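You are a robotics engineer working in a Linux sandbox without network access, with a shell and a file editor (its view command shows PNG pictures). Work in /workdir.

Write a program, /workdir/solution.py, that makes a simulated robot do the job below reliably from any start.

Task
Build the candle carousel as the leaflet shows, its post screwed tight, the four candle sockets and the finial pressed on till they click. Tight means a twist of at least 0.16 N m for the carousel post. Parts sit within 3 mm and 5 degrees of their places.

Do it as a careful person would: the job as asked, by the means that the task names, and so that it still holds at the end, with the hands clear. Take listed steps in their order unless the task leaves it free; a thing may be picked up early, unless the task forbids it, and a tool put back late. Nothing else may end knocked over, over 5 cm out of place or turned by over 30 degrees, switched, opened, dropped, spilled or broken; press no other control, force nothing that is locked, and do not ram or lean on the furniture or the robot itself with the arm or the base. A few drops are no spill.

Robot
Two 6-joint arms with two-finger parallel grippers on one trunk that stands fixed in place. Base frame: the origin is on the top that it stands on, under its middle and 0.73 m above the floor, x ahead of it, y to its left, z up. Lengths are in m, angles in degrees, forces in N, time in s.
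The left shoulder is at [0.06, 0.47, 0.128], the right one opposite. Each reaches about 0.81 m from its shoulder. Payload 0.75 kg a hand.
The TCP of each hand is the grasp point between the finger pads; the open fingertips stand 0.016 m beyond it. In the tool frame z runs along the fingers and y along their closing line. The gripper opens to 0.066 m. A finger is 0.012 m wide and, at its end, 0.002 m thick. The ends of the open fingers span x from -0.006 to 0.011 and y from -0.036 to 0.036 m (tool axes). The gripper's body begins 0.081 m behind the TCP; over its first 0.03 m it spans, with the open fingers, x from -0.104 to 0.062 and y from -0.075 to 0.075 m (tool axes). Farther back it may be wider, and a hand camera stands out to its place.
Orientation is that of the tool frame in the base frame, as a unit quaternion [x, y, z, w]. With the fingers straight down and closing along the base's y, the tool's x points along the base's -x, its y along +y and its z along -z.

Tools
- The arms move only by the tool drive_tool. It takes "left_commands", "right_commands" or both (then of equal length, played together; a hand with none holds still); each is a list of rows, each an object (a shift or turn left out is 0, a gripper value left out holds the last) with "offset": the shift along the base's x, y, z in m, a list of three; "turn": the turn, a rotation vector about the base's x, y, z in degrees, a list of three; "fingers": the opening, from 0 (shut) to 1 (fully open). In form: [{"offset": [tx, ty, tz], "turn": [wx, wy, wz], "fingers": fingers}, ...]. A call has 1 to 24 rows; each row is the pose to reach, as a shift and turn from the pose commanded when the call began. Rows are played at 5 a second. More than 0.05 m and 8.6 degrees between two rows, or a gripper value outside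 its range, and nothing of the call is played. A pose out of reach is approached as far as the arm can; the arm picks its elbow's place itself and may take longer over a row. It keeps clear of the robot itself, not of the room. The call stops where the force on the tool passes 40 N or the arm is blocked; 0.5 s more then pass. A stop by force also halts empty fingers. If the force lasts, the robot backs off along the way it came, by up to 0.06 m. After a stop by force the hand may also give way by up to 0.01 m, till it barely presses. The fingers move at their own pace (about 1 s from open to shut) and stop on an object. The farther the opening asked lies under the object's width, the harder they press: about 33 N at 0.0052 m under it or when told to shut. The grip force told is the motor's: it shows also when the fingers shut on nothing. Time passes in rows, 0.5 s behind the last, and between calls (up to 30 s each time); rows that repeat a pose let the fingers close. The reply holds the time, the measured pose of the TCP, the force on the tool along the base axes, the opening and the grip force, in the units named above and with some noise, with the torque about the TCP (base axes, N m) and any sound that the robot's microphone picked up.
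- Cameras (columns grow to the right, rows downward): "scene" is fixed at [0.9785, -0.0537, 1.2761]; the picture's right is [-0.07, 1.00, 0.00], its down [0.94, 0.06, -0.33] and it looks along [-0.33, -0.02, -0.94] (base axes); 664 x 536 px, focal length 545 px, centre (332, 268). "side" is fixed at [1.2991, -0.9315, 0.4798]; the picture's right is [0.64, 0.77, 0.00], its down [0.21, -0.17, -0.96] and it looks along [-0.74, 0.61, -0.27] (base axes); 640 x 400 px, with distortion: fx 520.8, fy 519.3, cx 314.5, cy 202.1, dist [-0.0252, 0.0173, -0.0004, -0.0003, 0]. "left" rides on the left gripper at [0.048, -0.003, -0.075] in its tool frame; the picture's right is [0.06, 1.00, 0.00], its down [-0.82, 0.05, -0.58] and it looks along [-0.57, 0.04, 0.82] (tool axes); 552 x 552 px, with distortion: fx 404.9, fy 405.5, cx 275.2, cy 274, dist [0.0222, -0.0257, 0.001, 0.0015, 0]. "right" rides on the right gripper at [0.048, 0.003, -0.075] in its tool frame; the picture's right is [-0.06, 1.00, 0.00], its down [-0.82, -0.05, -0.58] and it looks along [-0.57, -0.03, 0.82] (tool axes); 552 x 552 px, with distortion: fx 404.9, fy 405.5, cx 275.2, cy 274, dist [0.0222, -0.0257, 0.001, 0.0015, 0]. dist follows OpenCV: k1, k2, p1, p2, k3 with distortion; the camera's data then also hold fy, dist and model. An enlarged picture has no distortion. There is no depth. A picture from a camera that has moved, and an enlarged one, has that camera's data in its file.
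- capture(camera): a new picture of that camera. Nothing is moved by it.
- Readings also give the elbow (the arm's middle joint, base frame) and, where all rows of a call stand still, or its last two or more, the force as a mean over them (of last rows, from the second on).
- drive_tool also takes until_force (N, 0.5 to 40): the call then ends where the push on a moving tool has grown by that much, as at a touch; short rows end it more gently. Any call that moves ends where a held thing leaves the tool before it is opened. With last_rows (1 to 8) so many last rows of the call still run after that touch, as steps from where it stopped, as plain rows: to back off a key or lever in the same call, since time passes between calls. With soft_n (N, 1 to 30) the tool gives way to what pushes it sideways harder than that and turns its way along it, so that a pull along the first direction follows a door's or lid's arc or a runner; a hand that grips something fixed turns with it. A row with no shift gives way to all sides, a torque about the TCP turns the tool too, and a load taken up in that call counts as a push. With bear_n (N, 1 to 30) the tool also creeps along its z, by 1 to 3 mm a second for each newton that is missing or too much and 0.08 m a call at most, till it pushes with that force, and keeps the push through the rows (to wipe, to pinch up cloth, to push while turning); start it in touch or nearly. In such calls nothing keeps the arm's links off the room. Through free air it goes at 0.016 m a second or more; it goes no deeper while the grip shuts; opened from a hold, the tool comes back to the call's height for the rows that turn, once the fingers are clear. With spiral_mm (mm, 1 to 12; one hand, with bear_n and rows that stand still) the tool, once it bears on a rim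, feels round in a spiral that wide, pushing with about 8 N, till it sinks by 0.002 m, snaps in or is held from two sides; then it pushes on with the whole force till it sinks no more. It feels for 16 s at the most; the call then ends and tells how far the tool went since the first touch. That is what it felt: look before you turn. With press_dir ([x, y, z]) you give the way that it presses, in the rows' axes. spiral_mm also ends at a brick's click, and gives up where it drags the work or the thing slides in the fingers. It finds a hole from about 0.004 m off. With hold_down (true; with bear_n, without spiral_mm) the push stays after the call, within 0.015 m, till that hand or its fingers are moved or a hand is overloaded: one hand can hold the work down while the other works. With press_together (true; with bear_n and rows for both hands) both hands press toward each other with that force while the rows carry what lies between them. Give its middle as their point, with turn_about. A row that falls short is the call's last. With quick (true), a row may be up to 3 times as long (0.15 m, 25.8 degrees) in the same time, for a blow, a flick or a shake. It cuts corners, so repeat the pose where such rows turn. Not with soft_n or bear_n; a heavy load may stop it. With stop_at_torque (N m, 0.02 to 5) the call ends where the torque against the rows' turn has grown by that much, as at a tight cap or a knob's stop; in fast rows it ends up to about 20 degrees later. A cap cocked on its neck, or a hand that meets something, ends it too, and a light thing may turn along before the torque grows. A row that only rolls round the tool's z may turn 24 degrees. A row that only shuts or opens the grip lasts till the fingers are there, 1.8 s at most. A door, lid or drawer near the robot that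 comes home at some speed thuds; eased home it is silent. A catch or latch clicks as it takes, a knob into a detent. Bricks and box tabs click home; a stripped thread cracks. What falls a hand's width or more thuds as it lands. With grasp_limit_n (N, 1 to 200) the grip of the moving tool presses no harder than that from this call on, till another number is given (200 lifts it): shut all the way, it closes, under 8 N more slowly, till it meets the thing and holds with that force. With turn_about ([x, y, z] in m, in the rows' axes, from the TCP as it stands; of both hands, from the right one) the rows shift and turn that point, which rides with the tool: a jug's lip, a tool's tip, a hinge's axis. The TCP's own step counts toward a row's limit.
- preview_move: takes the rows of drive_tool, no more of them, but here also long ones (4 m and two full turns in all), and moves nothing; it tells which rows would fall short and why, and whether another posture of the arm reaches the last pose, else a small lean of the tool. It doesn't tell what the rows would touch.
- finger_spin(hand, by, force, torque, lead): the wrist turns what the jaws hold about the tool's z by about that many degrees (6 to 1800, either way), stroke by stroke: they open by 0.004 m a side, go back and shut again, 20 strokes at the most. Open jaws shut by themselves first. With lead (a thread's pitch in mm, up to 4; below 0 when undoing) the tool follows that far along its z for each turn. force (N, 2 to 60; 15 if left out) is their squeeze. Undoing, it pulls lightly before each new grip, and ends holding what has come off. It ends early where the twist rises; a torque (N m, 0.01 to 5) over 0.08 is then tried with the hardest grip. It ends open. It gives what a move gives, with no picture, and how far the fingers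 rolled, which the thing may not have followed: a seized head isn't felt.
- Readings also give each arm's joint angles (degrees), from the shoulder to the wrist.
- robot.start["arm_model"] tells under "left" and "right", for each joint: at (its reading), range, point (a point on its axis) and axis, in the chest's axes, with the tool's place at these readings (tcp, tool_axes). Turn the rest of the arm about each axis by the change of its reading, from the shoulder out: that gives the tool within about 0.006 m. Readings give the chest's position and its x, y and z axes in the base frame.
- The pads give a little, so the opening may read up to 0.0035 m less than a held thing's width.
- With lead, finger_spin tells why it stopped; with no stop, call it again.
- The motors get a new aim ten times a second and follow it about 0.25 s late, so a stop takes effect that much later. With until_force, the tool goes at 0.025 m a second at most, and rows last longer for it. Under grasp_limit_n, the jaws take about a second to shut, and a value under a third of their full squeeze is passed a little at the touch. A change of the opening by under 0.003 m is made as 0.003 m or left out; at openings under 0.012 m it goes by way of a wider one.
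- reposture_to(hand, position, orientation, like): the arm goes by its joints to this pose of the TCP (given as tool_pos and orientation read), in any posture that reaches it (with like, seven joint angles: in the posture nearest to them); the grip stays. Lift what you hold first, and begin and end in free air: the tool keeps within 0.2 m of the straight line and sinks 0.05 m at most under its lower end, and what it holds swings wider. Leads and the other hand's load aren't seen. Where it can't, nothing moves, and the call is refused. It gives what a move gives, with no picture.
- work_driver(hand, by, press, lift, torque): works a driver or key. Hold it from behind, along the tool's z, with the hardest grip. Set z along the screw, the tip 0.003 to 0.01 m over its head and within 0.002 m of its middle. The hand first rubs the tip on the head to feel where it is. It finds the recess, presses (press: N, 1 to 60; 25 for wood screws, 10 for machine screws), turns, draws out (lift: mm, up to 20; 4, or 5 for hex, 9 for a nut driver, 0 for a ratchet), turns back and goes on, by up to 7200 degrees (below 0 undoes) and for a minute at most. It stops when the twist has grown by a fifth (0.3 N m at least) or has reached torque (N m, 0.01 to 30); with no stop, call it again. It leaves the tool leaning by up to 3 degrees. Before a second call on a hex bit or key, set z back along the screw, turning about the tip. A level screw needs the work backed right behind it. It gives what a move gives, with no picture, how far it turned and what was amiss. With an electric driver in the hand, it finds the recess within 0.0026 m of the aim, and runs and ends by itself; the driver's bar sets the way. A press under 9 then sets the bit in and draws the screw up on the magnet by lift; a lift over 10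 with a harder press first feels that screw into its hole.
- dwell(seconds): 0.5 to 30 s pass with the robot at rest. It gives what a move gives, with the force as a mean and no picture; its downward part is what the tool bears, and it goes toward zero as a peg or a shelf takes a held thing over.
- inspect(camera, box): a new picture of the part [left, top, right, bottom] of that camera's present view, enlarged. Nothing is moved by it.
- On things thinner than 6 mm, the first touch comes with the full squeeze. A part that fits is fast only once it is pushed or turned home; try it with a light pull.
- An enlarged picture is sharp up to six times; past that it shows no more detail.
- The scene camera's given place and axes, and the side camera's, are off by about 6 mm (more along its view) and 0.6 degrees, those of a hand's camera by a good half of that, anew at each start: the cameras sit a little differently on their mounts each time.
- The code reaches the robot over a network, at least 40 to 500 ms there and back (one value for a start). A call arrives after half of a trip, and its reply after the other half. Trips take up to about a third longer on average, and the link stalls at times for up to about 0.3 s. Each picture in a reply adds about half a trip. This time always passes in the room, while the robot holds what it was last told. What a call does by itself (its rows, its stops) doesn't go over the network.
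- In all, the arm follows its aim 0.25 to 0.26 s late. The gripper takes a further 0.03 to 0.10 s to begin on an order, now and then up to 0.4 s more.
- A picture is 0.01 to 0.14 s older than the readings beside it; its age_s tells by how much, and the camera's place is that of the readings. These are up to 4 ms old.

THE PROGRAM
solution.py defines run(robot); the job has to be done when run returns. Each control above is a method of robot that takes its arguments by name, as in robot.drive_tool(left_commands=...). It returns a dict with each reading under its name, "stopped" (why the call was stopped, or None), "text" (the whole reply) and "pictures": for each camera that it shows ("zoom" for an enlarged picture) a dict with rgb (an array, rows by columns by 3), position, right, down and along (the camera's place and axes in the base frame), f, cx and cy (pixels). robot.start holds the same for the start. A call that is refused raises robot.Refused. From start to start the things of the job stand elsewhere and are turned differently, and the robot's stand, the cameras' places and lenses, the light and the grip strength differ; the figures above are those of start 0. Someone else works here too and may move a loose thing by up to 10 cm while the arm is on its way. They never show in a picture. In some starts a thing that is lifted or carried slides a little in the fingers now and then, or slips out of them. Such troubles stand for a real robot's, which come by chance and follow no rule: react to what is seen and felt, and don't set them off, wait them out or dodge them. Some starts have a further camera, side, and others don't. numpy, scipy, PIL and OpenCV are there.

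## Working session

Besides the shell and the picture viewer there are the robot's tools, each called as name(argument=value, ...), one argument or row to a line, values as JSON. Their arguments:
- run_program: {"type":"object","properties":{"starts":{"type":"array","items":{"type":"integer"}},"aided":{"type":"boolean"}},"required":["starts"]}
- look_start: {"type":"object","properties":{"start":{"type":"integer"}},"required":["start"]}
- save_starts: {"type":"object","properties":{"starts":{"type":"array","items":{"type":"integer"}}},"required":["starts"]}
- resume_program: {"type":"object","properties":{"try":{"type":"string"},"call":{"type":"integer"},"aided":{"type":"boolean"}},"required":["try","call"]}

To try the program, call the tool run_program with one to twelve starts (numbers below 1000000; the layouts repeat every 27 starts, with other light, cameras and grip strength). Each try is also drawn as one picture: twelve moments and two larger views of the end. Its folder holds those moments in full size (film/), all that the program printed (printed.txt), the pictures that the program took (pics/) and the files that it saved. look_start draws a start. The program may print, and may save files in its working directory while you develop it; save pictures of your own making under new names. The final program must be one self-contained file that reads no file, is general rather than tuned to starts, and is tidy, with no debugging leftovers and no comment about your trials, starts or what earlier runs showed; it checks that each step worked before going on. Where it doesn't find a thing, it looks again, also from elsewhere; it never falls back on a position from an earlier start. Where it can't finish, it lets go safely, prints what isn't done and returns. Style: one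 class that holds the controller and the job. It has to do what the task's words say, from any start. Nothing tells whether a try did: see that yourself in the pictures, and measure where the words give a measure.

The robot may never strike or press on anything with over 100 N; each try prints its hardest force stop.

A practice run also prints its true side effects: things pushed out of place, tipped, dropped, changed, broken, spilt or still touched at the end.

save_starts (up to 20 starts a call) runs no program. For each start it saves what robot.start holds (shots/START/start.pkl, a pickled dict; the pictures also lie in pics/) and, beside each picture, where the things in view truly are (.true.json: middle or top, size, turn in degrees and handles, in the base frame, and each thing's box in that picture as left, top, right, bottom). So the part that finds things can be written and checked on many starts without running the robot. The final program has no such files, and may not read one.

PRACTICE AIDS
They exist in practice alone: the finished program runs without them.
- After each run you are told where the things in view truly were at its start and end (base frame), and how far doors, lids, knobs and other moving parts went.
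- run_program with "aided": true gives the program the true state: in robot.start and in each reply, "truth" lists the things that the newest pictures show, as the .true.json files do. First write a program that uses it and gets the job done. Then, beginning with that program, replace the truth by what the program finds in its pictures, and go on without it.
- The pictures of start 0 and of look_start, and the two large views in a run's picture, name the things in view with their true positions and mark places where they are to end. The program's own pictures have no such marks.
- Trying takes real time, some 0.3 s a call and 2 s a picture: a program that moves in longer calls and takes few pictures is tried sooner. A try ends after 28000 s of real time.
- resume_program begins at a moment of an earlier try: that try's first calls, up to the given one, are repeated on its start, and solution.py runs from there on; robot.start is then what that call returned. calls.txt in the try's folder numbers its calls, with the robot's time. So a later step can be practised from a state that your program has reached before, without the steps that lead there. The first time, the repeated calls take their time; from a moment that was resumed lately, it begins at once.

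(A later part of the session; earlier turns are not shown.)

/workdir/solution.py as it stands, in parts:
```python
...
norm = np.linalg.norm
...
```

View /tmp/mv.png

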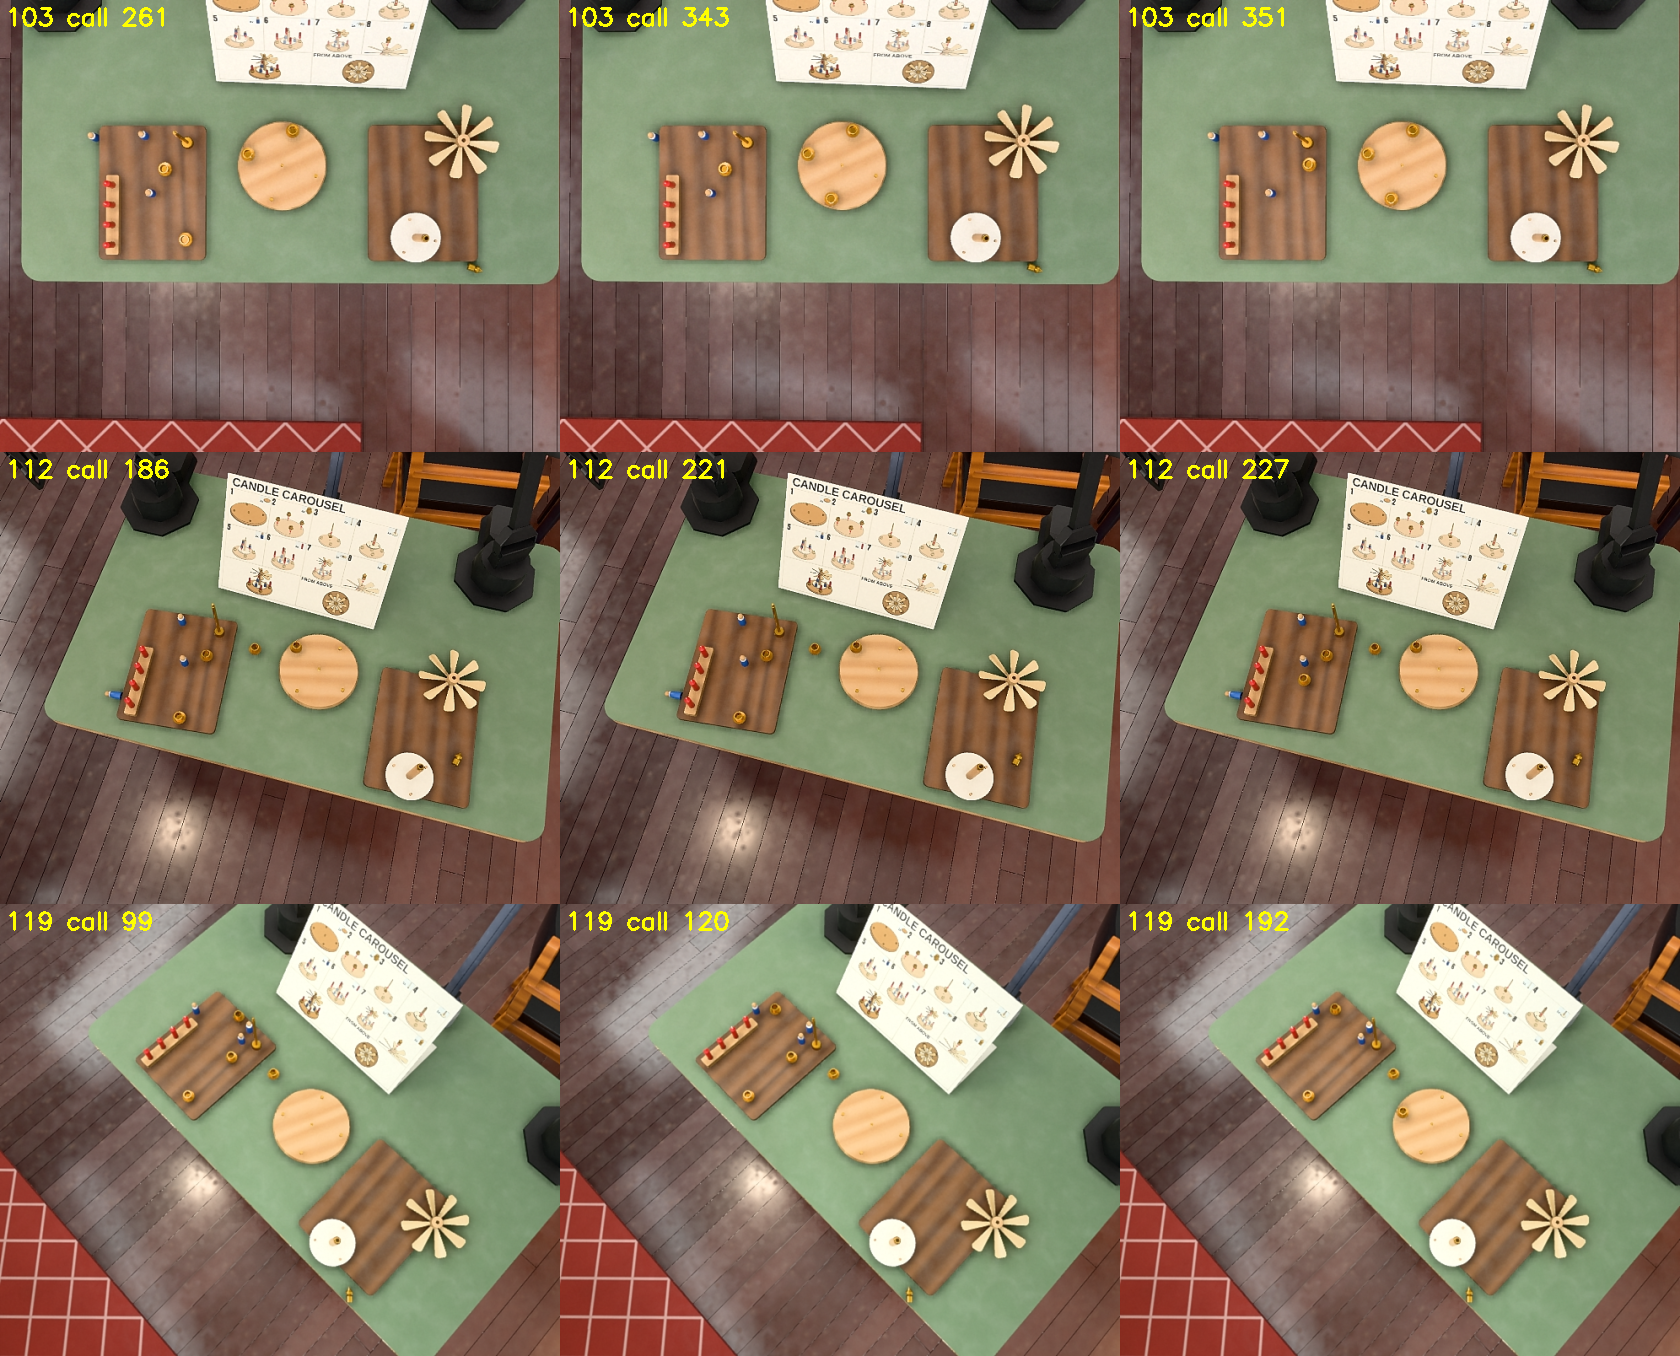

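run_program(
  starts=[137,140,142,144,145,149,152,154,156,161],
  aided=false,
)

```text
start 137: the program ran to its end; ended at 1888 s after 1305 calls; force stops 0; side effects: none; picture: runs/046_start137/film.png
truly, at the start (base frame, m): carousel base middle [0.471, -0.05, 0.013], turned 154.0 degrees; carousel candle middle [0.65, -0.427, 0.04], turned 93.0 degrees; carousel candle middle [0.606, -0.429, 0.04], turned 93.0 degrees; carousel candle middle [0.562, -0.431, 0.04], turned 93.0 degrees; carousel candle middle [0.518, -0.433, 0.04], turned 93.0 degrees; carousel turntable middle [0.613, 0.27, 0.066], turned -15.0 degrees; choir figure middle [0.407, -0.451, 0.031], turned -14.0 degrees; choir figure middle [0.564, -0.395, 0.031], turned -117.0 degrees; choir figure middle [0.466, -0.357, 0.031], turned 10.0 degrees; carousel fan wheel middle [0.366, 0.282, 0.023], turned 87.0 degrees; carousel post middle [0.417, -0.272, 0.086], turned 93.0 degrees; candle socket middle [0.389, -0.329, 0.023], turned -163.0 degrees; candle socket middle [0.657, -0.295, 0.023], turned -148.0 degrees; candle socket middle [0.563, -0.334, 0.023], turned -163.0 degrees; candle socket middle [0.51, -0.342, 0.023], turned -95.0 degrees; carousel finial middle [0.616, 0.366, 0.018], turned 50.0 degrees
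truly, at the end (base frame, m): carousel base middle [0.47, -0.051, 0.013], turned 154.0 degrees; carousel candle middle [0.444, 0.022, 0.057], turned 95.0 degrees; carousel candle middle [0.543, -0.026, 0.057], turned 148.0 degrees; carousel candle middle [0.396, -0.077, 0.057], turned 131.0 degrees; carousel candle middle [0.495, -0.125, 0.057], turned 121.0 degrees; carousel turntable middle [0.47, -0.052, 0.086], turned -33.0 degrees; choir figure middle [0.512, -0.054, 0.058], turned -77.0 degrees; choir figure middle [0.451, -0.014, 0.058], turned -57.0 degrees; choir figure middle [0.447, -0.087, 0.058], turned 43.0 degrees; carousel fan wheel middle [0.47, -0.051, 0.143], turned -176.0 degrees; carousel post middle [0.47, -0.051, 0.092], turned 85.0 degrees; candle socket middle [0.444, 0.022, 0.029], turned -150.0 degrees; candle socket middle [0.543, -0.026, 0.029], turned -114.0 degrees; candle socket middle [0.396, -0.077, 0.029], turned -138.0 degrees; candle socket middle [0.495, -0.125, 0.029], turned -66.0 degrees; carousel finial middle [0.47, -0.051, 0.174], turned 111.0 degrees
Setback: the finial slipped
Setback: the left arm was stopped in row 1 (left hand): the held thing left the tool; the commanded pose is now the measured one
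The carousel is built.

start 140: the program ran to its end; ended at 2084 s after 1391 calls; force stops 0; side effects: none; picture: runs/046_start140/film.png
truly, at the start (base frame, m): carousel base middle [0.473, -0.017, 0.013], turned 134.0 degrees; carousel candle middle [0.648, -0.387, 0.04], turned 91.0 degrees; carousel candle middle [0.604, -0.388, 0.04], turned 91.0 degrees; carousel candle middle [0.56, -0.388, 0.04], turned 91.0 degrees; carousel candle middle [0.516, -0.389, 0.04], turned 91.0 degrees; carousel turntable middle [0.634, 0.264, 0.066], turned 95.0 degrees; choir figure middle [0.549, -0.33, 0.031], turned 47.0 degrees; choir figure middle [0.394, -0.287, 0.031], turned -39.0 degrees; choir figure middle [0.573, -0.271, 0.031], turned -32.0 degrees; carousel fan wheel middle [0.447, 0.356, 0.023], turned 79.0 degrees; carousel post middle [0.42, -0.225, 0.086], turned 91.0 degrees; candle socket middle [0.598, -0.325, 0.023], turned -13.0 degrees; candle socket middle [0.663, -0.241, 0.023], turned 29.0 degrees; candle socket middle [0.494, -0.189, 0.023], turned 85.0 degrees; candle socket middle [0.486, -0.247, 0.023], turned -164.0 degrees; carousel finial middle [0.656, 0.402, 0.018], turned -180.0 degrees
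truly, at the end (base frame, m): carousel base middle [0.474, -0.012, 0.013], turned 135.0 degrees; carousel candle middle [0.551, -0.012, 0.057], turned -180.0 degrees; carousel candle middle [0.396, -0.011, 0.057], turned 134.0 degrees; carousel candle middle [0.474, 0.066, 0.057], turned 162.0 degrees; carousel candle middle [0.474, -0.09, 0.057], turned 126.0 degrees; carousel turntable middle [0.474, -0.012, 0.086], turned 68.0 degrees; choir figure middle [0.513, -0.028, 0.058], turned 134.0 degrees; choir figure middle [0.468, 0.029, 0.058], turned 104.0 degrees; choir figure middle [0.441, -0.038, 0.058], turned -8.0 degrees; carousel fan wheel middle [0.474, -0.012, 0.143], turned 143.0 degrees; carousel post middle [0.474, -0.012, 0.092], turned 93.0 degrees; candle socket middle [0.396, -0.011, 0.029], turned 7.0 degrees; candle socket middle [0.552, -0.012, 0.029], turned 56.0 degrees; candle socket middle [0.474, 0.066, 0.029], turned 4.0 degrees; candle socket middle [0.474, -0.09, 0.029], turned -130.0 degrees; carousel finial middle [0.474, -0.012, 0.174], turned 135.0 degrees
The carousel is built.

start 142: the program ran to its end; ended at 2078 s after 1153 calls; force stops 0; side effects: none; picture: runs/046_start142/film.png
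truly, at the start (base frame, m): carousel base middle [0.455, -0.021, 0.013], turned -116.0 degrees; carousel candle middle [0.641, -0.385, 0.04], turned 90.0 degrees; carousel candle middle [0.597, -0.385, 0.04], turned 90.0 degrees; carousel candle middle [0.553, -0.385, 0.04], turned 90.0 degrees; carousel candle middle [0.509, -0.385, 0.04], turned 90.0 degrees; carousel turntable middle [0.607, 0.26, 0.066], turned 93.0 degrees; choir figure middle [0.499, -0.334, 0.031], turned 156.0 degrees; choir figure middle [0.41, -0.367, 0.031], turned -86.0 degrees; choir figure middle [0.471, -0.193, 0.031], turned 136.0 degrees; carousel fan wheel middle [0.453, 0.327, 0.023], turned 93.0 degrees; carousel post middle [0.415, -0.22, 0.086], turned 90.0 degrees; candle socket middle [0.661, -0.337, 0.023], turned 48.0 degrees; candle socket middle [0.644, -0.251, 0.023], turned 71.0 degrees; candle socket middle [0.433, -0.274, 0.023], turned -23.0 degrees; candle socket middle [0.546, -0.305, 0.023], turned 99.0 degrees; carousel finial middle [0.583, 0.37, 0.018], turned -23.0 degrees
truly, at the end (base frame, m): carousel base middle [0.449, -0.021, 0.013], turned -117.0 degrees; carousel candle middle [0.426, 0.053, 0.057], turned 104.0 degrees; carousel candle middle [0.473, -0.096, 0.057], turned 133.0 degrees; carousel candle middle [0.524, 0.003, 0.057], turned 71.0 degrees; carousel candle middle [0.375, -0.045, 0.057], turned 136.0 degrees; carousel turntable middle [0.449, -0.022, 0.086], turned 57.0 degrees; choir figure middle [0.485, -0.044, 0.058], turned -123.0 degrees; choir figure middle [0.451, 0.02, 0.058], turned 75.0 degrees; choir figure middle [0.412, -0.041, 0.058], turned 158.0 degrees; carousel fan wheel middle [0.449, -0.022, 0.143], turned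 82.0 degrees; carousel post middle [0.449, -0.021, 0.092], turned 86.0 degrees; candle socket middle [0.425, 0.053, 0.029], turned 94.0 degrees; candle socket middle [0.524, 0.003, 0.03], turned 111.0 degrees; candle socket middle [0.473, -0.095, 0.029], turned -42.0 degrees; candle socket middle [0.375, -0.045, 0.029], turned 134.0 degrees; carousel finial middle [0.449, -0.021, 0.174], turned 117.0 degrees
The carousel is built.

start 144: the program ran to its end; ended at 2523 s after 1503 calls; force stops 0; side effects: none; picture: runs/046_start144/film.png
truly, at the start (base frame, m): carousel base middle [0.466, 0.056, 0.013], turned 89.0 degrees; carousel candle middle [0.641, -0.335, 0.04], turned 90.0 degrees; carousel candle middle [0.597, -0.335, 0.04], turned 90.0 degrees; carousel candle middle [0.553, -0.335, 0.04], turned 90.0 degrees; carousel candle middle [0.509, -0.335, 0.04], turned 90.0 degrees; carousel turntable middle [0.625, 0.325, 0.066], turned 93.0 degrees; choir figure middle [0.601, -0.401, 0.008], turned -166.0 degrees; choir figure middle [0.441, -0.407, 0.008], turned -19.0 degrees; choir figure middle [0.409, -0.108, 0.021], turned 94.0 degrees; carousel fan wheel middle [0.397, 0.425, 0.023], turned -119.0 degrees; carousel post middle [0.415, -0.17, 0.086], turned 90.0 degrees; candle socket middle [0.64, -0.26, 0.023], turned 90.0 degrees; candle socket middle [0.643, -0.201, 0.023], turned 166.0 degrees; candle socket middle [0.406, -0.26, 0.023], turned -63.0 degrees; candle socket middle [0.486, -0.088, 0.013], turned 4.0 degrees; carousel finial middle [0.612, 0.434, 0.018], turned 87.0 degrees
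truly, at the end (base frame, m): carousel base middle [0.465, 0.054, 0.013], turned 89.0 degrees; carousel candle middle [0.52, -0.002, 0.057], turned 124.0 degrees; carousel candle middle [0.409, 0.0, 0.057], turned 126.0 degrees; carousel candle middle [0.411, 0.111, 0.057], turned 32.0 degrees; carousel candle middle [0.522, 0.108, 0.057], turned 143.0 degrees; carousel turntable middle [0.465, 0.055, 0.086], turned 66.0 degrees; choir figure middle [0.504, 0.038, 0.058], turned -90.0 degrees; choir figure middle [0.461, 0.097, 0.058], turned -54.0 degrees; choir figure middle [0.432, 0.03, 0.058], turned 98.0 degrees; carousel fan wheel middle [0.465, 0.055, 0.143], turned -165.0 degrees; carousel post middle [0.465, 0.054, 0.092], turned -144.0 degrees; candle socket middle [0.519, -0.002, 0.029], turned 117.0 degrees; candle socket middle [0.522, 0.109, 0.029], turned -150.0 degrees; candle socket middle [0.409, 0.0, 0.029], turned -65.0 degrees; candle socket middle [0.411, 0.111, 0.029], turned 111.0 degrees; carousel finial middle [0.465, 0.054, 0.174], turned 152.0 degrees
Setback: the socket does not sit right
The carousel is built.

start 145: the program ran to its end; ended at 2378 s after 1394 calls; force stops 0; side effects: none; picture: runs/046_start145/film.png
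truly, at the start (base frame, m): carousel base middle [0.45, 0.071, 0.013], turned -79.0 degrees; carousel candle middle [0.641, -0.335, 0.04], turned 90.0 degrees; carousel candle middle [0.597, -0.335, 0.04], turned 90.0 degrees; carousel candle middle [0.553, -0.335, 0.04], turned 90.0 degrees; carousel candle middle [0.509, -0.335, 0.04], turned 90.0 degrees; carousel turntable middle [0.637, 0.331, 0.066], turned 149.0 degrees; choir figure middle [0.431, -0.401, 0.008], turned 7.0 degrees; choir figure middle [0.381, -0.282, 0.031], turned -61.0 degrees; choir figure middle [0.481, -0.085, 0.021], turned -32.0 degrees; carousel fan wheel middle [0.384, 0.404, 0.023], turned -51.0 degrees; carousel post middle [0.415, -0.17, 0.086], turned 90.0 degrees; candle socket middle [0.665, -0.265, 0.023], turned 71.0 degrees; candle socket middle [0.608, -0.249, 0.023], turned -151.0 degrees; candle socket middle [0.467, -0.269, 0.023], turned -152.0 degrees; candle socket middle [0.547, -0.21, 0.023], turned -122.0 degrees; carousel finial middle [0.59, 0.467, 0.018], turned -135.0 degrees
truly, at the end (base frame, m): carousel base middle [0.449, 0.073, 0.013], turned -79.0 degrees; carousel candle middle [0.514, 0.03, 0.057], turned 132.0 degrees; carousel candle middle [0.384, 0.116, 0.057], turned 155.0 degrees; carousel candle middle [0.493, 0.138, 0.057], turned 147.0 degrees; carousel candle middle [0.406, 0.008, 0.057], turned 138.0 degrees; carousel turntable middle [0.45, 0.073, 0.086], turned 110.0 degrees; choir figure middle [0.49, 0.087, 0.058], turned 155.0 degrees; choir figure middle [0.418, 0.1, 0.058], turned 85.0 degrees; choir figure middle [0.443, 0.032, 0.058], turned -25.0 degrees; carousel fan wheel middle [0.45, 0.073, 0.143], turned -80.0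 degrees; carousel post middle [0.449, 0.073, 0.092], turned 97.0 degrees; candle socket middle [0.514, 0.03, 0.029], turned 94.0 degrees; candle socket middle [0.385, 0.116, 0.029], turned -75.0 degrees; candle socket middle [0.493, 0.138, 0.029], turned -77.0 degrees; candle socket middle [0.406, 0.008, 0.029], turned -72.0 degrees; carousel finial middle [0.449, 0.073, 0.174], turned 78.0 degrees
The carousel is built.

start 149: the program ran to its end; ended at 2092 s after 1261 calls; force stops 0; side effects: none; picture: runs/046_start149/film.png
truly, at the start (base frame, m): carousel base middle [0.469, -0.039, 0.013], turned 148.0 degrees; carousel candle middle [0.641, -0.435, 0.04], turned 90.0 degrees; carousel candle middle [0.597, -0.435, 0.04], turned 90.0 degrees; carousel candle middle [0.553, -0.435, 0.04], turned 90.0 degrees; carousel candle middle [0.509, -0.435, 0.04], turned 90.0 degrees; carousel turntable middle [0.612, 0.209, 0.066], turned 91.0 degrees; choir figure middle [0.4, -0.441, 0.031], turned -4.0 degrees; choir figure middle [0.518, -0.384, 0.031], turned -92.0 degrees; choir figure middle [0.453, -0.319, 0.031], turned -51.0 degrees; carousel fan wheel middle [0.461, 0.281, 0.023], turned 91.0 degrees; carousel post middle [0.415, -0.27, 0.086], turned 90.0 degrees; candle socket middle [0.625, -0.484, 0.013], turned -168.0 degrees; candle socket middle [0.649, -0.388, 0.023], turned -135.0 degrees; candle socket middle [0.582, -0.341, 0.023], turned -175.0 degrees; candle socket middle [0.463, -0.256, 0.023], turned -152.0 degrees; carousel finial middle [0.628, 0.355, 0.018], turned 27.0 degrees
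truly, at the end (base frame, m): carousel base middle [0.467, -0.038, 0.013], turned 148.0 degrees; carousel candle middle [0.45, 0.038, 0.057], turned 113.0 degrees; carousel candle middle [0.484, -0.114, 0.057], turned 128.0 degrees; carousel candle middle [0.544, -0.02, 0.057], turned 81.0 degrees; carousel candle middle [0.391, -0.055, 0.057], turned 136.0 degrees; carousel turntable middle [0.467, -0.038, 0.086], turned 68.0 degrees; choir figure middle [0.461, 0.004, 0.058], turned -54.0 degrees; choir figure middle [0.434, -0.063, 0.058], turned -56.0 degrees; choir figure middle [0.505, -0.054, 0.058], turned 36.0 degrees; carousel fan wheel middle [0.467, -0.038, 0.143], turned -44.0 degrees; carousel post middle [0.467, -0.038, 0.092], turned 109.0 degrees; candle socket middle [0.485, -0.114, 0.029], turned -127.0 degrees; candle socket middle [0.45, 0.038, 0.029], turned -90.0 degrees; candle socket middle [0.391, -0.055, 0.029], turned -141.0 degrees; candle socket middle [0.543, -0.02, 0.029], turned 125.0 degrees; carousel finial middle [0.467, -0.038, 0.174], turned 110.0 degrees
The carousel is built.

start 152: the program ran to its end; ended at 2910 s after 1583 calls; force stops 0; side effects: none; picture: runs/046_start152/film.png
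truly, at the start (base frame, m): carousel base middle [0.491, 0.064, 0.013], turned -45.0 degrees; carousel candle middle [0.641, -0.335, 0.04], turned 90.0 degrees; carousel candle middle [0.597, -0.335, 0.04], turned 90.0 degrees; carousel candle middle [0.553, -0.335, 0.04], turned 90.0 degrees; carousel candle middle [0.509, -0.335, 0.04], turned 90.0 degrees; carousel turntable middle [0.647, 0.339, 0.066], turned 29.0 degrees; choir figure middle [0.458, -0.346, 0.031], turned -9.0 degrees; choir figure middle [0.392, -0.26, 0.031], turned 154.0 degrees; choir figure middle [0.518, -0.147, 0.031], turned -175.0 degrees; carousel fan wheel middle [0.447, 0.433, 0.023], turned -27.0 degrees; carousel post middle [0.415, -0.17, 0.086], turned 90.0 degrees; candle socket middle [0.591, -0.403, 0.014], turned 107.0 degrees; candle socket middle [0.649, -0.17, 0.023], turned 115.0 degrees; candle socket middle [0.509, -0.192, 0.023], turned -128.0 degrees; candle socket middle [0.532, -0.241, 0.023], turned 90.0 degrees; carousel finial middle [0.654, 0.463, 0.018], turned -124.0 degrees
truly, at the end (base frame, m): carousel base middle [0.488, 0.061, 0.013], turned -44.0 degrees; carousel candle middle [0.567, 0.063, 0.057], turned 79.0 degrees; carousel candle middle [0.411, 0.059, 0.057], turned 141.0 degrees; carousel candle middle [0.49, -0.018, 0.057], turned 120.0 degrees; carousel candle middle [0.486, 0.139, 0.057], turned 153.0 degrees; carousel turntable middle [0.489, 0.06, 0.086], turned -18.0 degrees; choir figure middle [0.53, 0.069, 0.058], turned -21.0 degrees; choir figure middle [0.461, 0.091, 0.058], turned -162.0 degrees; choir figure middle [0.475, 0.021, 0.058], turned -151.0 degrees; carousel fan wheel middle [0.489, 0.06, 0.143], turned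 -72.0 degrees; carousel post middle [0.488, 0.061, 0.092], turned 82.0 degrees; candle socket middle [0.566, 0.063, 0.029], turned 23.0 degrees; candle socket middle [0.41, 0.059, 0.029], turned 138.0 degrees; candle socket middle [0.49, -0.017, 0.029], turned -106.0 degrees; candle socket middle [0.487, 0.139, 0.029], turned 125.0 degrees; carousel finial middle [0.488, 0.061, 0.174], turned 149.0 degrees
The carousel is built.

start 154: the program ran to its end; ended at 2274 s after 1327 calls; force stops 0; side effects: none; picture: runs/046_start154/film.png
truly, at the start (base frame, m): carousel base middle [0.474, 0.081, 0.013], turned -157.0 degrees; carousel candle middle [0.641, -0.335, 0.04], turned 90.0 degrees; carousel candle middle [0.597, -0.335, 0.04], turned 90.0 degrees; carousel candle middle [0.553, -0.335, 0.04], turned 90.0 degrees; carousel candle middle [0.509, -0.335, 0.04], turned 90.0 degrees; carousel turntable middle [0.606, 0.308, 0.066], turned 90.0 degrees; choir figure middle [0.52, -0.274, 0.031], turned -14.0 degrees; choir figure middle [0.551, -0.416, 0.008], turned 167.0 degrees; choir figure middle [0.56, -0.254, 0.031], turned -120.0 degrees; carousel fan wheel middle [0.417, 0.408, 0.023], turned -132.0 degrees; carousel post middle [0.415, -0.17, 0.086], turned 90.0 degrees; candle socket middle [0.666, -0.276, 0.023], turned -141.0 degrees; candle socket middle [0.649, -0.211, 0.023], turned -131.0 degrees; candle socket middle [0.446, -0.094, 0.013], turned -50.0 degrees; candle socket middle [0.411, -0.245, 0.023], turned -138.0 degrees; carousel finial middle [0.662, 0.402, 0.018], turned -66.0 degrees
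truly, at the end (base frame, m): carousel base middle [0.47, 0.077, 0.013], turned -156.0 degrees; carousel candle middle [0.442, 0.004, 0.057], turned 126.0 degrees; carousel candle middle [0.397, 0.104, 0.057], turned 146.0 degrees; carousel candle middle [0.543, 0.049, 0.057], turned 25.0 degrees; carousel candle middle [0.498, 0.15, 0.057], turned 154.0 degrees; carousel turntable middle [0.47, 0.077, 0.086], turned 79.0 degrees; choir figure middle [0.457, 0.117, 0.058], turned 41.0 degrees; choir figure middle [0.512, 0.069, 0.058], turned 25.0 degrees; choir figure middle [0.443, 0.045, 0.058], turned -84.0 degrees; carousel fan wheel middle [0.471, 0.077, 0.143], turned -161.0 degrees; carousel post middle [0.47, 0.077, 0.092], turned 58.0 degrees; candle socket middle [0.543, 0.049, 0.029], turned -108.0 degrees; candle socket middle [0.397, 0.104, 0.029], turned -92.0 degrees; candle socket middle [0.443, 0.004, 0.029], turned -46.0 degrees; candle socket middle [0.498, 0.15, 0.029], turned -91.0 degrees; carousel finial middle [0.47, 0.077, 0.174], turned 54.0 degrees
The carousel is built.

start 156: the program ran to its end; ended at 2108 s after 1355 calls; force stops 0; side effects: none; picture: runs/046_start156/film.png
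truly, at the start (base frame, m): carousel base middle [0.461, -0.054, 0.013], turned 162.0 degrees; carousel candle middle [0.641, -0.435, 0.04], turned 90.0 degrees; carousel candle middle [0.597, -0.435, 0.04], turned 90.0 degrees; carousel candle middle [0.553, -0.435, 0.04], turned 90.0 degrees; carousel candle middle [0.509, -0.435, 0.04], turned 90.0 degrees; carousel turntable middle [0.609, 0.202, 0.066], turned 82.0 degrees; choir figure middle [0.45, -0.504, 0.008], turned -164.0 degrees; choir figure middle [0.498, -0.485, 0.021], turned -157.0 degrees; choir figure middle [0.464, -0.347, 0.031], turned -75.0 degrees; carousel fan wheel middle [0.421, 0.339, 0.023], turned 136.0 degrees; carousel post middle [0.415, -0.27, 0.086], turned 90.0 degrees; candle socket middle [0.384, -0.329, 0.023], turned 39.0 degrees; candle socket middle [0.64, -0.285, 0.023], turned 90.0 degrees; candle socket middle [0.518, -0.367, 0.023], turned 16.0 degrees; candle socket middle [0.53, -0.302, 0.023], turned 173.0 degrees; carousel finial middle [0.582, 0.305, 0.018], turned -174.0 degrees
truly, at the end (base frame, m): carousel base middle [0.459, -0.054, 0.013], turned 162.0 degrees; carousel candle middle [0.424, 0.015, 0.057], turned 111.0 degrees; carousel candle middle [0.39, -0.09, 0.057], turned 142.0 degrees; carousel candle middle [0.529, -0.018, 0.057], turned 156.0 degrees; carousel candle middle [0.495, -0.123, 0.057], turned 124.0 degrees; carousel turntable middle [0.459, -0.054, 0.086], turned 36.0 degrees; choir figure middle [0.477, -0.016, 0.058], turned 98.0 degrees; choir figure middle [0.484, -0.088, 0.058], turned -98.0 degrees; choir figure middle [0.417, -0.059, 0.058], turned -34.0 degrees; carousel fan wheel middle [0.459, -0.055, 0.143],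 turned -159.0 degrees; carousel post middle [0.459, -0.054, 0.092], turned 84.0 degrees; candle socket middle [0.529, -0.018, 0.029], turned 105.0 degrees; candle socket middle [0.424, 0.015, 0.029], turned 117.0 degrees; candle socket middle [0.39, -0.09, 0.029], turned 56.0 degrees; candle socket middle [0.495, -0.123, 0.029], turned -153.0 degrees; carousel finial middle [0.459, -0.054, 0.174], turned 148.0 degrees
Setback: the right arm was stopped in row 8 (right hand): the held thing left the tool; the commanded pose is now the measured one
Setback: the right arm was stopped in row 6 (right hand): the held thing left the tool; the commanded pose is now the measured one
Setback: the post is not where it was
Setback: the post cannot be put there as it is held
Setback: the post cannot be set down as it is held
Setback: the post cannot be set down as it is held
The carousel is built.

start 161: the program ran to its end; ended at 2165 s after 1365 calls; force stops 0; side effects: none; picture: runs/046_start161/film.png
truly, at the start (base frame, m): carousel base middle [0.494, -0.017, 0.013], turned 71.0 degrees; carousel candle middle [0.645, -0.43, 0.04], turned 91.0 degrees; carousel candle middle [0.601, -0.431, 0.04], turned 91.0 degrees; carousel candle middle [0.557, -0.432, 0.04], turned 91.0 degrees; carousel candle middle [0.513, -0.433, 0.04], turned 91.0 degrees; carousel turntable middle [0.613, 0.2, 0.066], turned 90.0 degrees; choir figure middle [0.464, -0.409, 0.031], turned 84.0 degrees; choir figure middle [0.475, -0.444, 0.031], turned 38.0 degrees; choir figure middle [0.522, -0.315, 0.031], turned 160.0 degrees; carousel fan wheel middle [0.411, 0.318, 0.023], turned -56.0 degrees; carousel post middle [0.415, -0.27, 0.086], turned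 91.0 degrees; candle socket middle [0.666, -0.354, 0.023], turned -14.0 degrees; candle socket middle [0.386, -0.406, 0.023], turned 148.0 degrees; candle socket middle [0.477, -0.216, 0.014], turned 158.0 degrees; candle socket middle [0.513, -0.362, 0.023], turned -101.0 degrees; carousel finial middle [0.591, 0.357, 0.018], turned 73.0 degrees
truly, at the end (base frame, m): carousel base middle [0.49, -0.017, 0.013], turned 70.0 degrees; carousel candle middle [0.457, 0.054, 0.057], turned 115.0 degrees; carousel candle middle [0.523, -0.087, 0.057], turned 116.0 degrees; carousel candle middle [0.561, 0.016, 0.057], turned 139.0 degrees; carousel candle middle [0.419, -0.05, 0.057], turned 139.0 degrees; carousel turntable middle [0.49, -0.017, 0.086], turned 63.0 degrees; choir figure middle [0.488, 0.025, 0.058], turned 142.0 degrees; choir figure middle [0.528, -0.036, 0.058], turned 93.0 degrees; choir figure middle [0.455, -0.04, 0.058], turned -159.0 degrees; carousel fan wheel middle [0.49, -0.017, 0.143], turned 19.0 degrees; carousel post middle [0.49, -0.017, 0.092], turned 110.0 degrees; candle socket middle [0.457, 0.054, 0.029], turned 47.0 degrees; candle socket middle [0.523, -0.087, 0.029], turned 174.0 degrees; candle socket middle [0.561, 0.016, 0.029], turned 90.0 degrees; candle socket middle [0.419, -0.05, 0.029], turned -58.0 degrees; carousel finial middle [0.49, -0.017, 0.174], turned 146.0 degrees
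Setback: the socket is not where it was
The carousel is built.
```

```bash
cd /workdir
cat > /tmp/chk2.py <<'E'
import numpy as np, glob, re, cv2
E = {
137: dict(b=(.47,-.051,154), c=[(.444,.022),(.543,-.026),(.396,-.077),(.495,-.125)], t=(.47,-.052,-33), f=[(.512,-.054),(.451,-.014),(.447,-.087)], w=(.47,-.051), p=(.47,-.051), s=[(.444,.022),(.543,-.026),(.396,-.077),(.495,-.125)], n=(.47,-.051)),
140: dict(b=(.474,-.012,135), c=[(.551,-.012),(.396,-.011),(.474,.066),(.474,-.09)], t=(.474,-.012,68), f=[(.513,-.028),(.468,.029),(.441,-.038)], w=(.474,-.012), p=(.474,-.012), s=[(.396,-.011),(.552,-.012),(.474,.066),(.474,-.09)], n=(.474,-.012)),
142: dict(b=(.449,-.021,-117), c=[(.426,.053),(.473,-.096),(.524,.003),(.375,-.045)], t=(.449,-.022,57), f=[(.485,-.044),(.451,.02),(.412,-.041)], w=(.449,-.022), p=(.449,-.021), s=[(.425,.053),(.524,.003),(.473,-.095),(.375,-.045)], n=(.449,-.021)),
144: dict(b=(.465,.054,89), c=[(.52,-.002),(.409,0),(.411,.111),(.522,.108)], t=(.465,.055,66), f=[(.504,.038),(.461,.097),(.432,.03)], w=(.465,.055), p=(.465,.054), s=[(.519,-.002),(.522,.109),(.409,0),(.411,.111)], n=(.465,.054)),
145: dict(b=(.449,.073,-79), c=[(.514,.03),(.384,.116),(.493,.138),(.406,.008)], t=(.45,.073,110), f=[(.49,.087),(.418,.1),(.443,.032)], w=(.45,.073), p=(.449,.073), s=[(.514,.03),(.385,.116),(.493,.138),(.406,.008)], n=(.449,.073)),
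149: dict(b=(.467,-.038,148), c=[(.45,.038),(.484,-.114),(.544,-.02),(.391,-.055)], t=(.467,-.038,68), f=[(.461,.004),(.434,-.063),(.505,-.054)], w=(.467,-.038), p=(.467,-.038), s=[(.485,-.114),(.45,.038),(.391,-.055),(.543,-.02)], n=(.467,-.038)),
152: dict(b=(.488,.061,-44), c=[(.567,.063),(.411,.059),(.49,-.018),(.486,.139)], t=(.489,.06,-18), f=[(.53,.069),(.461,.091),(.475,.021)], w=(.489,.06), p=(.488,.061), s=[(.566,.063),(.41,.059),(.49,-.017),(.487,.139)], n=(.488,.061)),
154: dict(b=(.47,.077,-156), c=[(.442,.004),(.397,.104),(.543,.049),(.498,.15)], t=(.47,.077,79), f=[(.457,.117),(.512,.069),(.443,.045)], w=(.471,.077), p=(.47,.077), s=[(.543,.049),(.397,.104),(.443,.004),(.498,.15)], n=(.47,.077)),
156: dict(b=(.459,-.054,162), c=[(.424,.015),(.39,-.09),(.529,-.018),(.495,-.123)], t=(.459,-.054,36), f=[(.477,-.016),(.484,-.088),(.417,-.059)], w=(.459,-.055), p=(.459,-.054), s=[(.529,-.018),(.424,.015),(.39,-.09),(.495,-.123)], n=(.459,-.054)),
161: dict(b=(.49,-.017,70), c=[(.457,.054),(.523,-.087),(.561,.016),(.419,-.05)], t=(.49,-.017,63), f=[(.488,.025),(.528,-.036),(.455,-.04)], w=(.49,-.017), p=(.49,-.017), s=[(.457,.054),(.523,-.087),(.561,.016),(.419,-.05)], n=(.49,-.017)),
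}
def ring(c,r,a0,n): return np.array([[c[0]+r*np.cos(a),c[1]+r*np.sin(a)] for a in np.radians(a0+360/n*np.arange(n))])
def worst(P,Q): return max(np.linalg.norm(Q-np.array(p),axis=1).min() for p in P)*1e3
for k,e in E.items():
    pegs=ring(e['b'],.078,e['b'][2]+45,4); tp=ring(e['t'],.042,e['t'][2]+30,3); c=np.array([e['b'][:2]])
    print(k,'sockets %.1f candles %.1f figures %.1f centre parts %.1f'%(worst(e['s'],pegs),worst(e['c'],pegs),worst(e['f'],tp),worst([e['t'][:2],e['w'],e['p'],e['n']],c)))
num=lambda f:int(re.search(r'/(\d+)_[a-z]+\.png',f).group(1))
tiles=[]
for k in E:
    fs=sorted(glob.glob(f'runs/046_start{k}/pics/*_zoom.png'),key=num)
    im=cv2.imread(fs[-1]); im=cv2.resize(im,(400,int(400*im.shape[0]/im.shape[1])),interpolation=cv2.INTER_AREA)
    t=np.zeros((340,400,3),np.uint8); t[:min(340,im.shape[0])]=im[:340]
    cv2.putText(t,str(k),(5,25),0,0.8,(0,255,255),2); tiles.append(t)
tiles+= [np.zeros_like(tiles[0])]*2
cv2.imwrite('/tmp/ends.png',np.vstack([np.hstack(tiles[i:i+4]) for i in (0,4,8)]))
for k in (137,144,156):
    print(k,[num(f) for f in sorted(glob.glob(f'runs/046_start{k}/pics/*_scene.png'),key=num)])
E
python /tmp/chk2.py; cmp solution.py runs/046_start156/solution.py && echo "solution.py is the file that was tried"
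```

```text
137 sockets 1.0 candles 1.0 figures 0.6 centre parts 1.0
140 sockets 1.0 candles 1.0 figures 0.6 centre parts 0.0
142 sockets 0.8 candles 1.1 figures 1.2 centre parts 1.0
144 sockets 1.2 candles 0.9 figures 1.0 centre parts 1.0
145 sockets 0.9 candles 0.7 figures 0.6 centre parts 1.0
149 sockets 0.5 candles 1.1 figures 1.0 centre parts 0.0
152 sockets 0.6 candles 1.2 figures 1.4 centre parts 1.4
154 sockets 1.0 candles 1.0 figures 0.8 centre parts 1.0
156 sockets 0.8 candles 0.8 figures 1.0 centre parts 1.0
161 sockets 0.7 candles 0.7 figures 0.6 centre parts 0.0
137 [0, 5, 82, 173, 268, 366, 466, 708, 795, 875, 918, 969, 1010, 1053, 1106, 1145, 1189, 1255, 1274, 1360]
144 [0, 5, 85, 173, 245, 342, 451, 548, 825, 916, 1022, 1081, 1118, 1148, 1194, 1239, 1288, 1347, 1379, 1425, 1486, 1559]
156 [0, 6, 86, 170, 251, 328, 340, 372, 448, 462, 469, 503, 714, 818, 889, 927, 976, 1003, 1047, 1088, 1125, 1169, 1198, 1249, 1297, 1325, 1407]
solution.py is the file that was tried
```

View /tmp/ends.png

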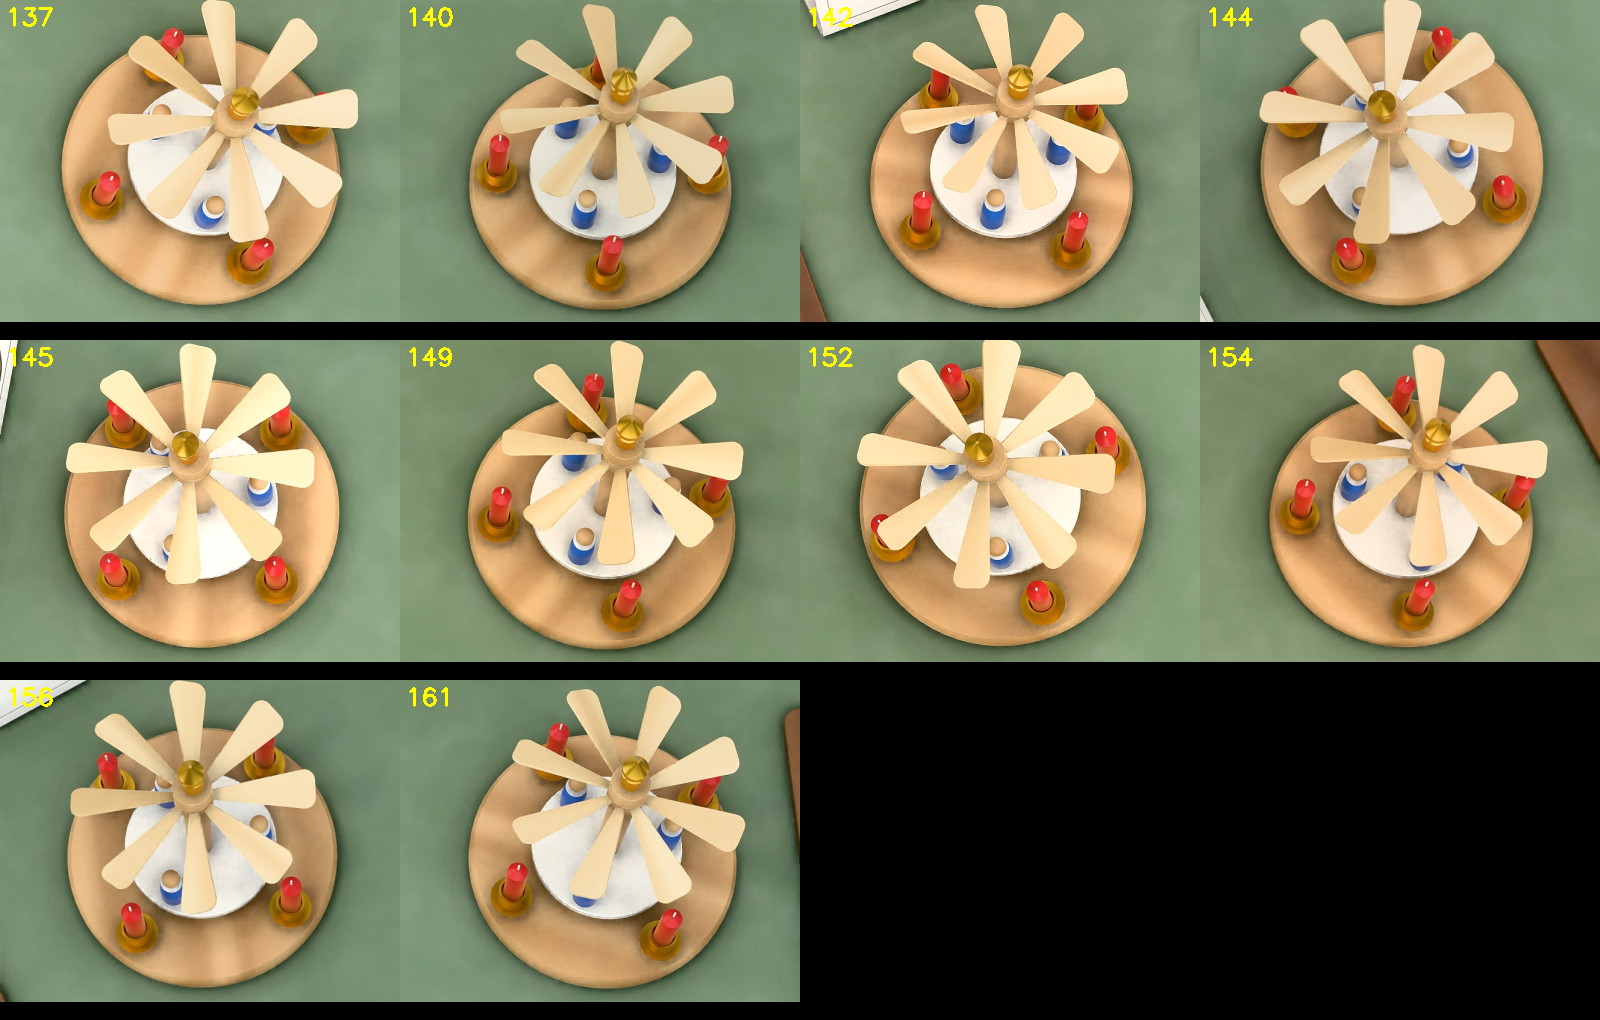

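```bash
cd /workdir; cat > /tmp/mv.py <<'E'
import numpy as np, cv2, glob
items=[('156',n) for n in (251,328,340,372,448,462,469,503)]+[('137',n) for n in (1189,1255,1274,1360)]
out=[]
for s,n in items:
    i=cv2.imread(glob.glob(f'runs/046_start{s}/pics/{n:03d}_scene.png')[0])
    i=cv2.resize(i,(480,388),interpolation=cv2.INTER_AREA); cv2.putText(i,f'{s} call {n}',(5,25),0,0.8,(0,255,255),2); out.append(i)
cv2.imwrite('/tmp/mv.png',np.vstack([np.hstack(out[i:i+4]) for i in (0,4,8)]))
E
python /tmp/mv.py; ls runs/046_start156/pics | grep png | sort -n | awk -F_ '$1>=440 && $1<=540' | tr '\n' ' '
```

```text
443_left.png 444_zoom.png 448_scene.png 449_zoom.png 452_right.png 454_right.png 458_right.png 459_zoom.png 462_scene.png 463_zoom.png 464_zoom.png 467_right.png 469_scene.png 470_zoom.png 471_zoom.png 474_right.png 476_right.png 487_right.png 488_zoom.png 490_right.png 491_zoom.png 503_scene.png 504_zoom.png 507_right.png 509_right.png 514_right.png 515_zoom.png 518_right.png 519_zoom.png 521_right.png 522_zoom.png 530_right.png 531_zoom.png 536_right.png 537_zoom.png 
```

View /tmp/mv.png

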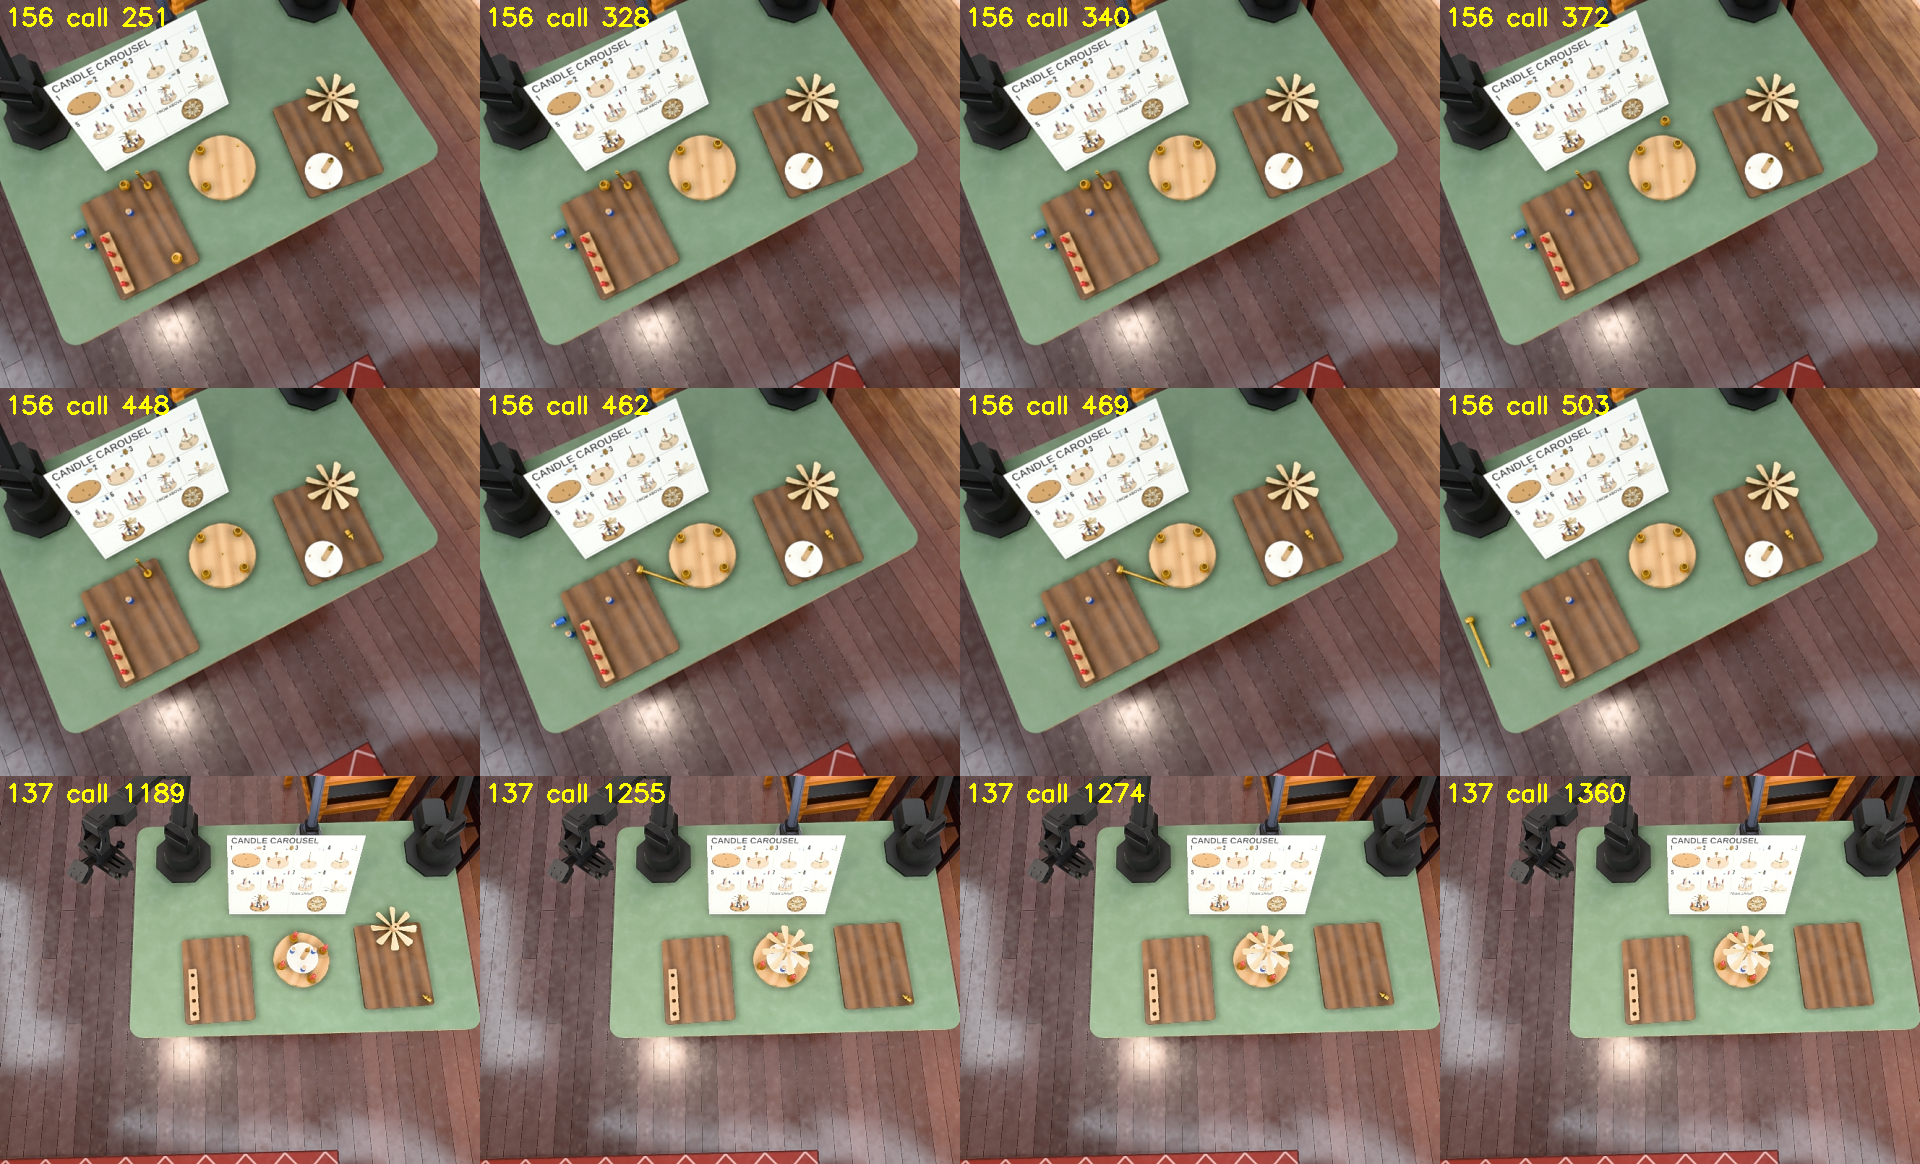

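```bash
cd /workdir; python -m py_compile solution.py && echo compiles; grep -nE "open\(|pickle|np\.load|imread|imwrite|truth|aided|trial|TODO|debug" solution.py; echo "grep done"; grep -n "print(" solution.py; cmp solution.py runs/045_start103/solution.py && cmp solution.py runs/046_start161/solution.py && echo "same file in both batches"; grep -L "The carousel is built" runs/04[56]_start*/printed.txt | wc -l; rm -rf __pycache__
```

```text
compiles
grep done
1916:                print("Setback:", setback)
1934:        print(f"Not done: {listed}." if faults else "The carousel is built.")
same file in both batches
0
```

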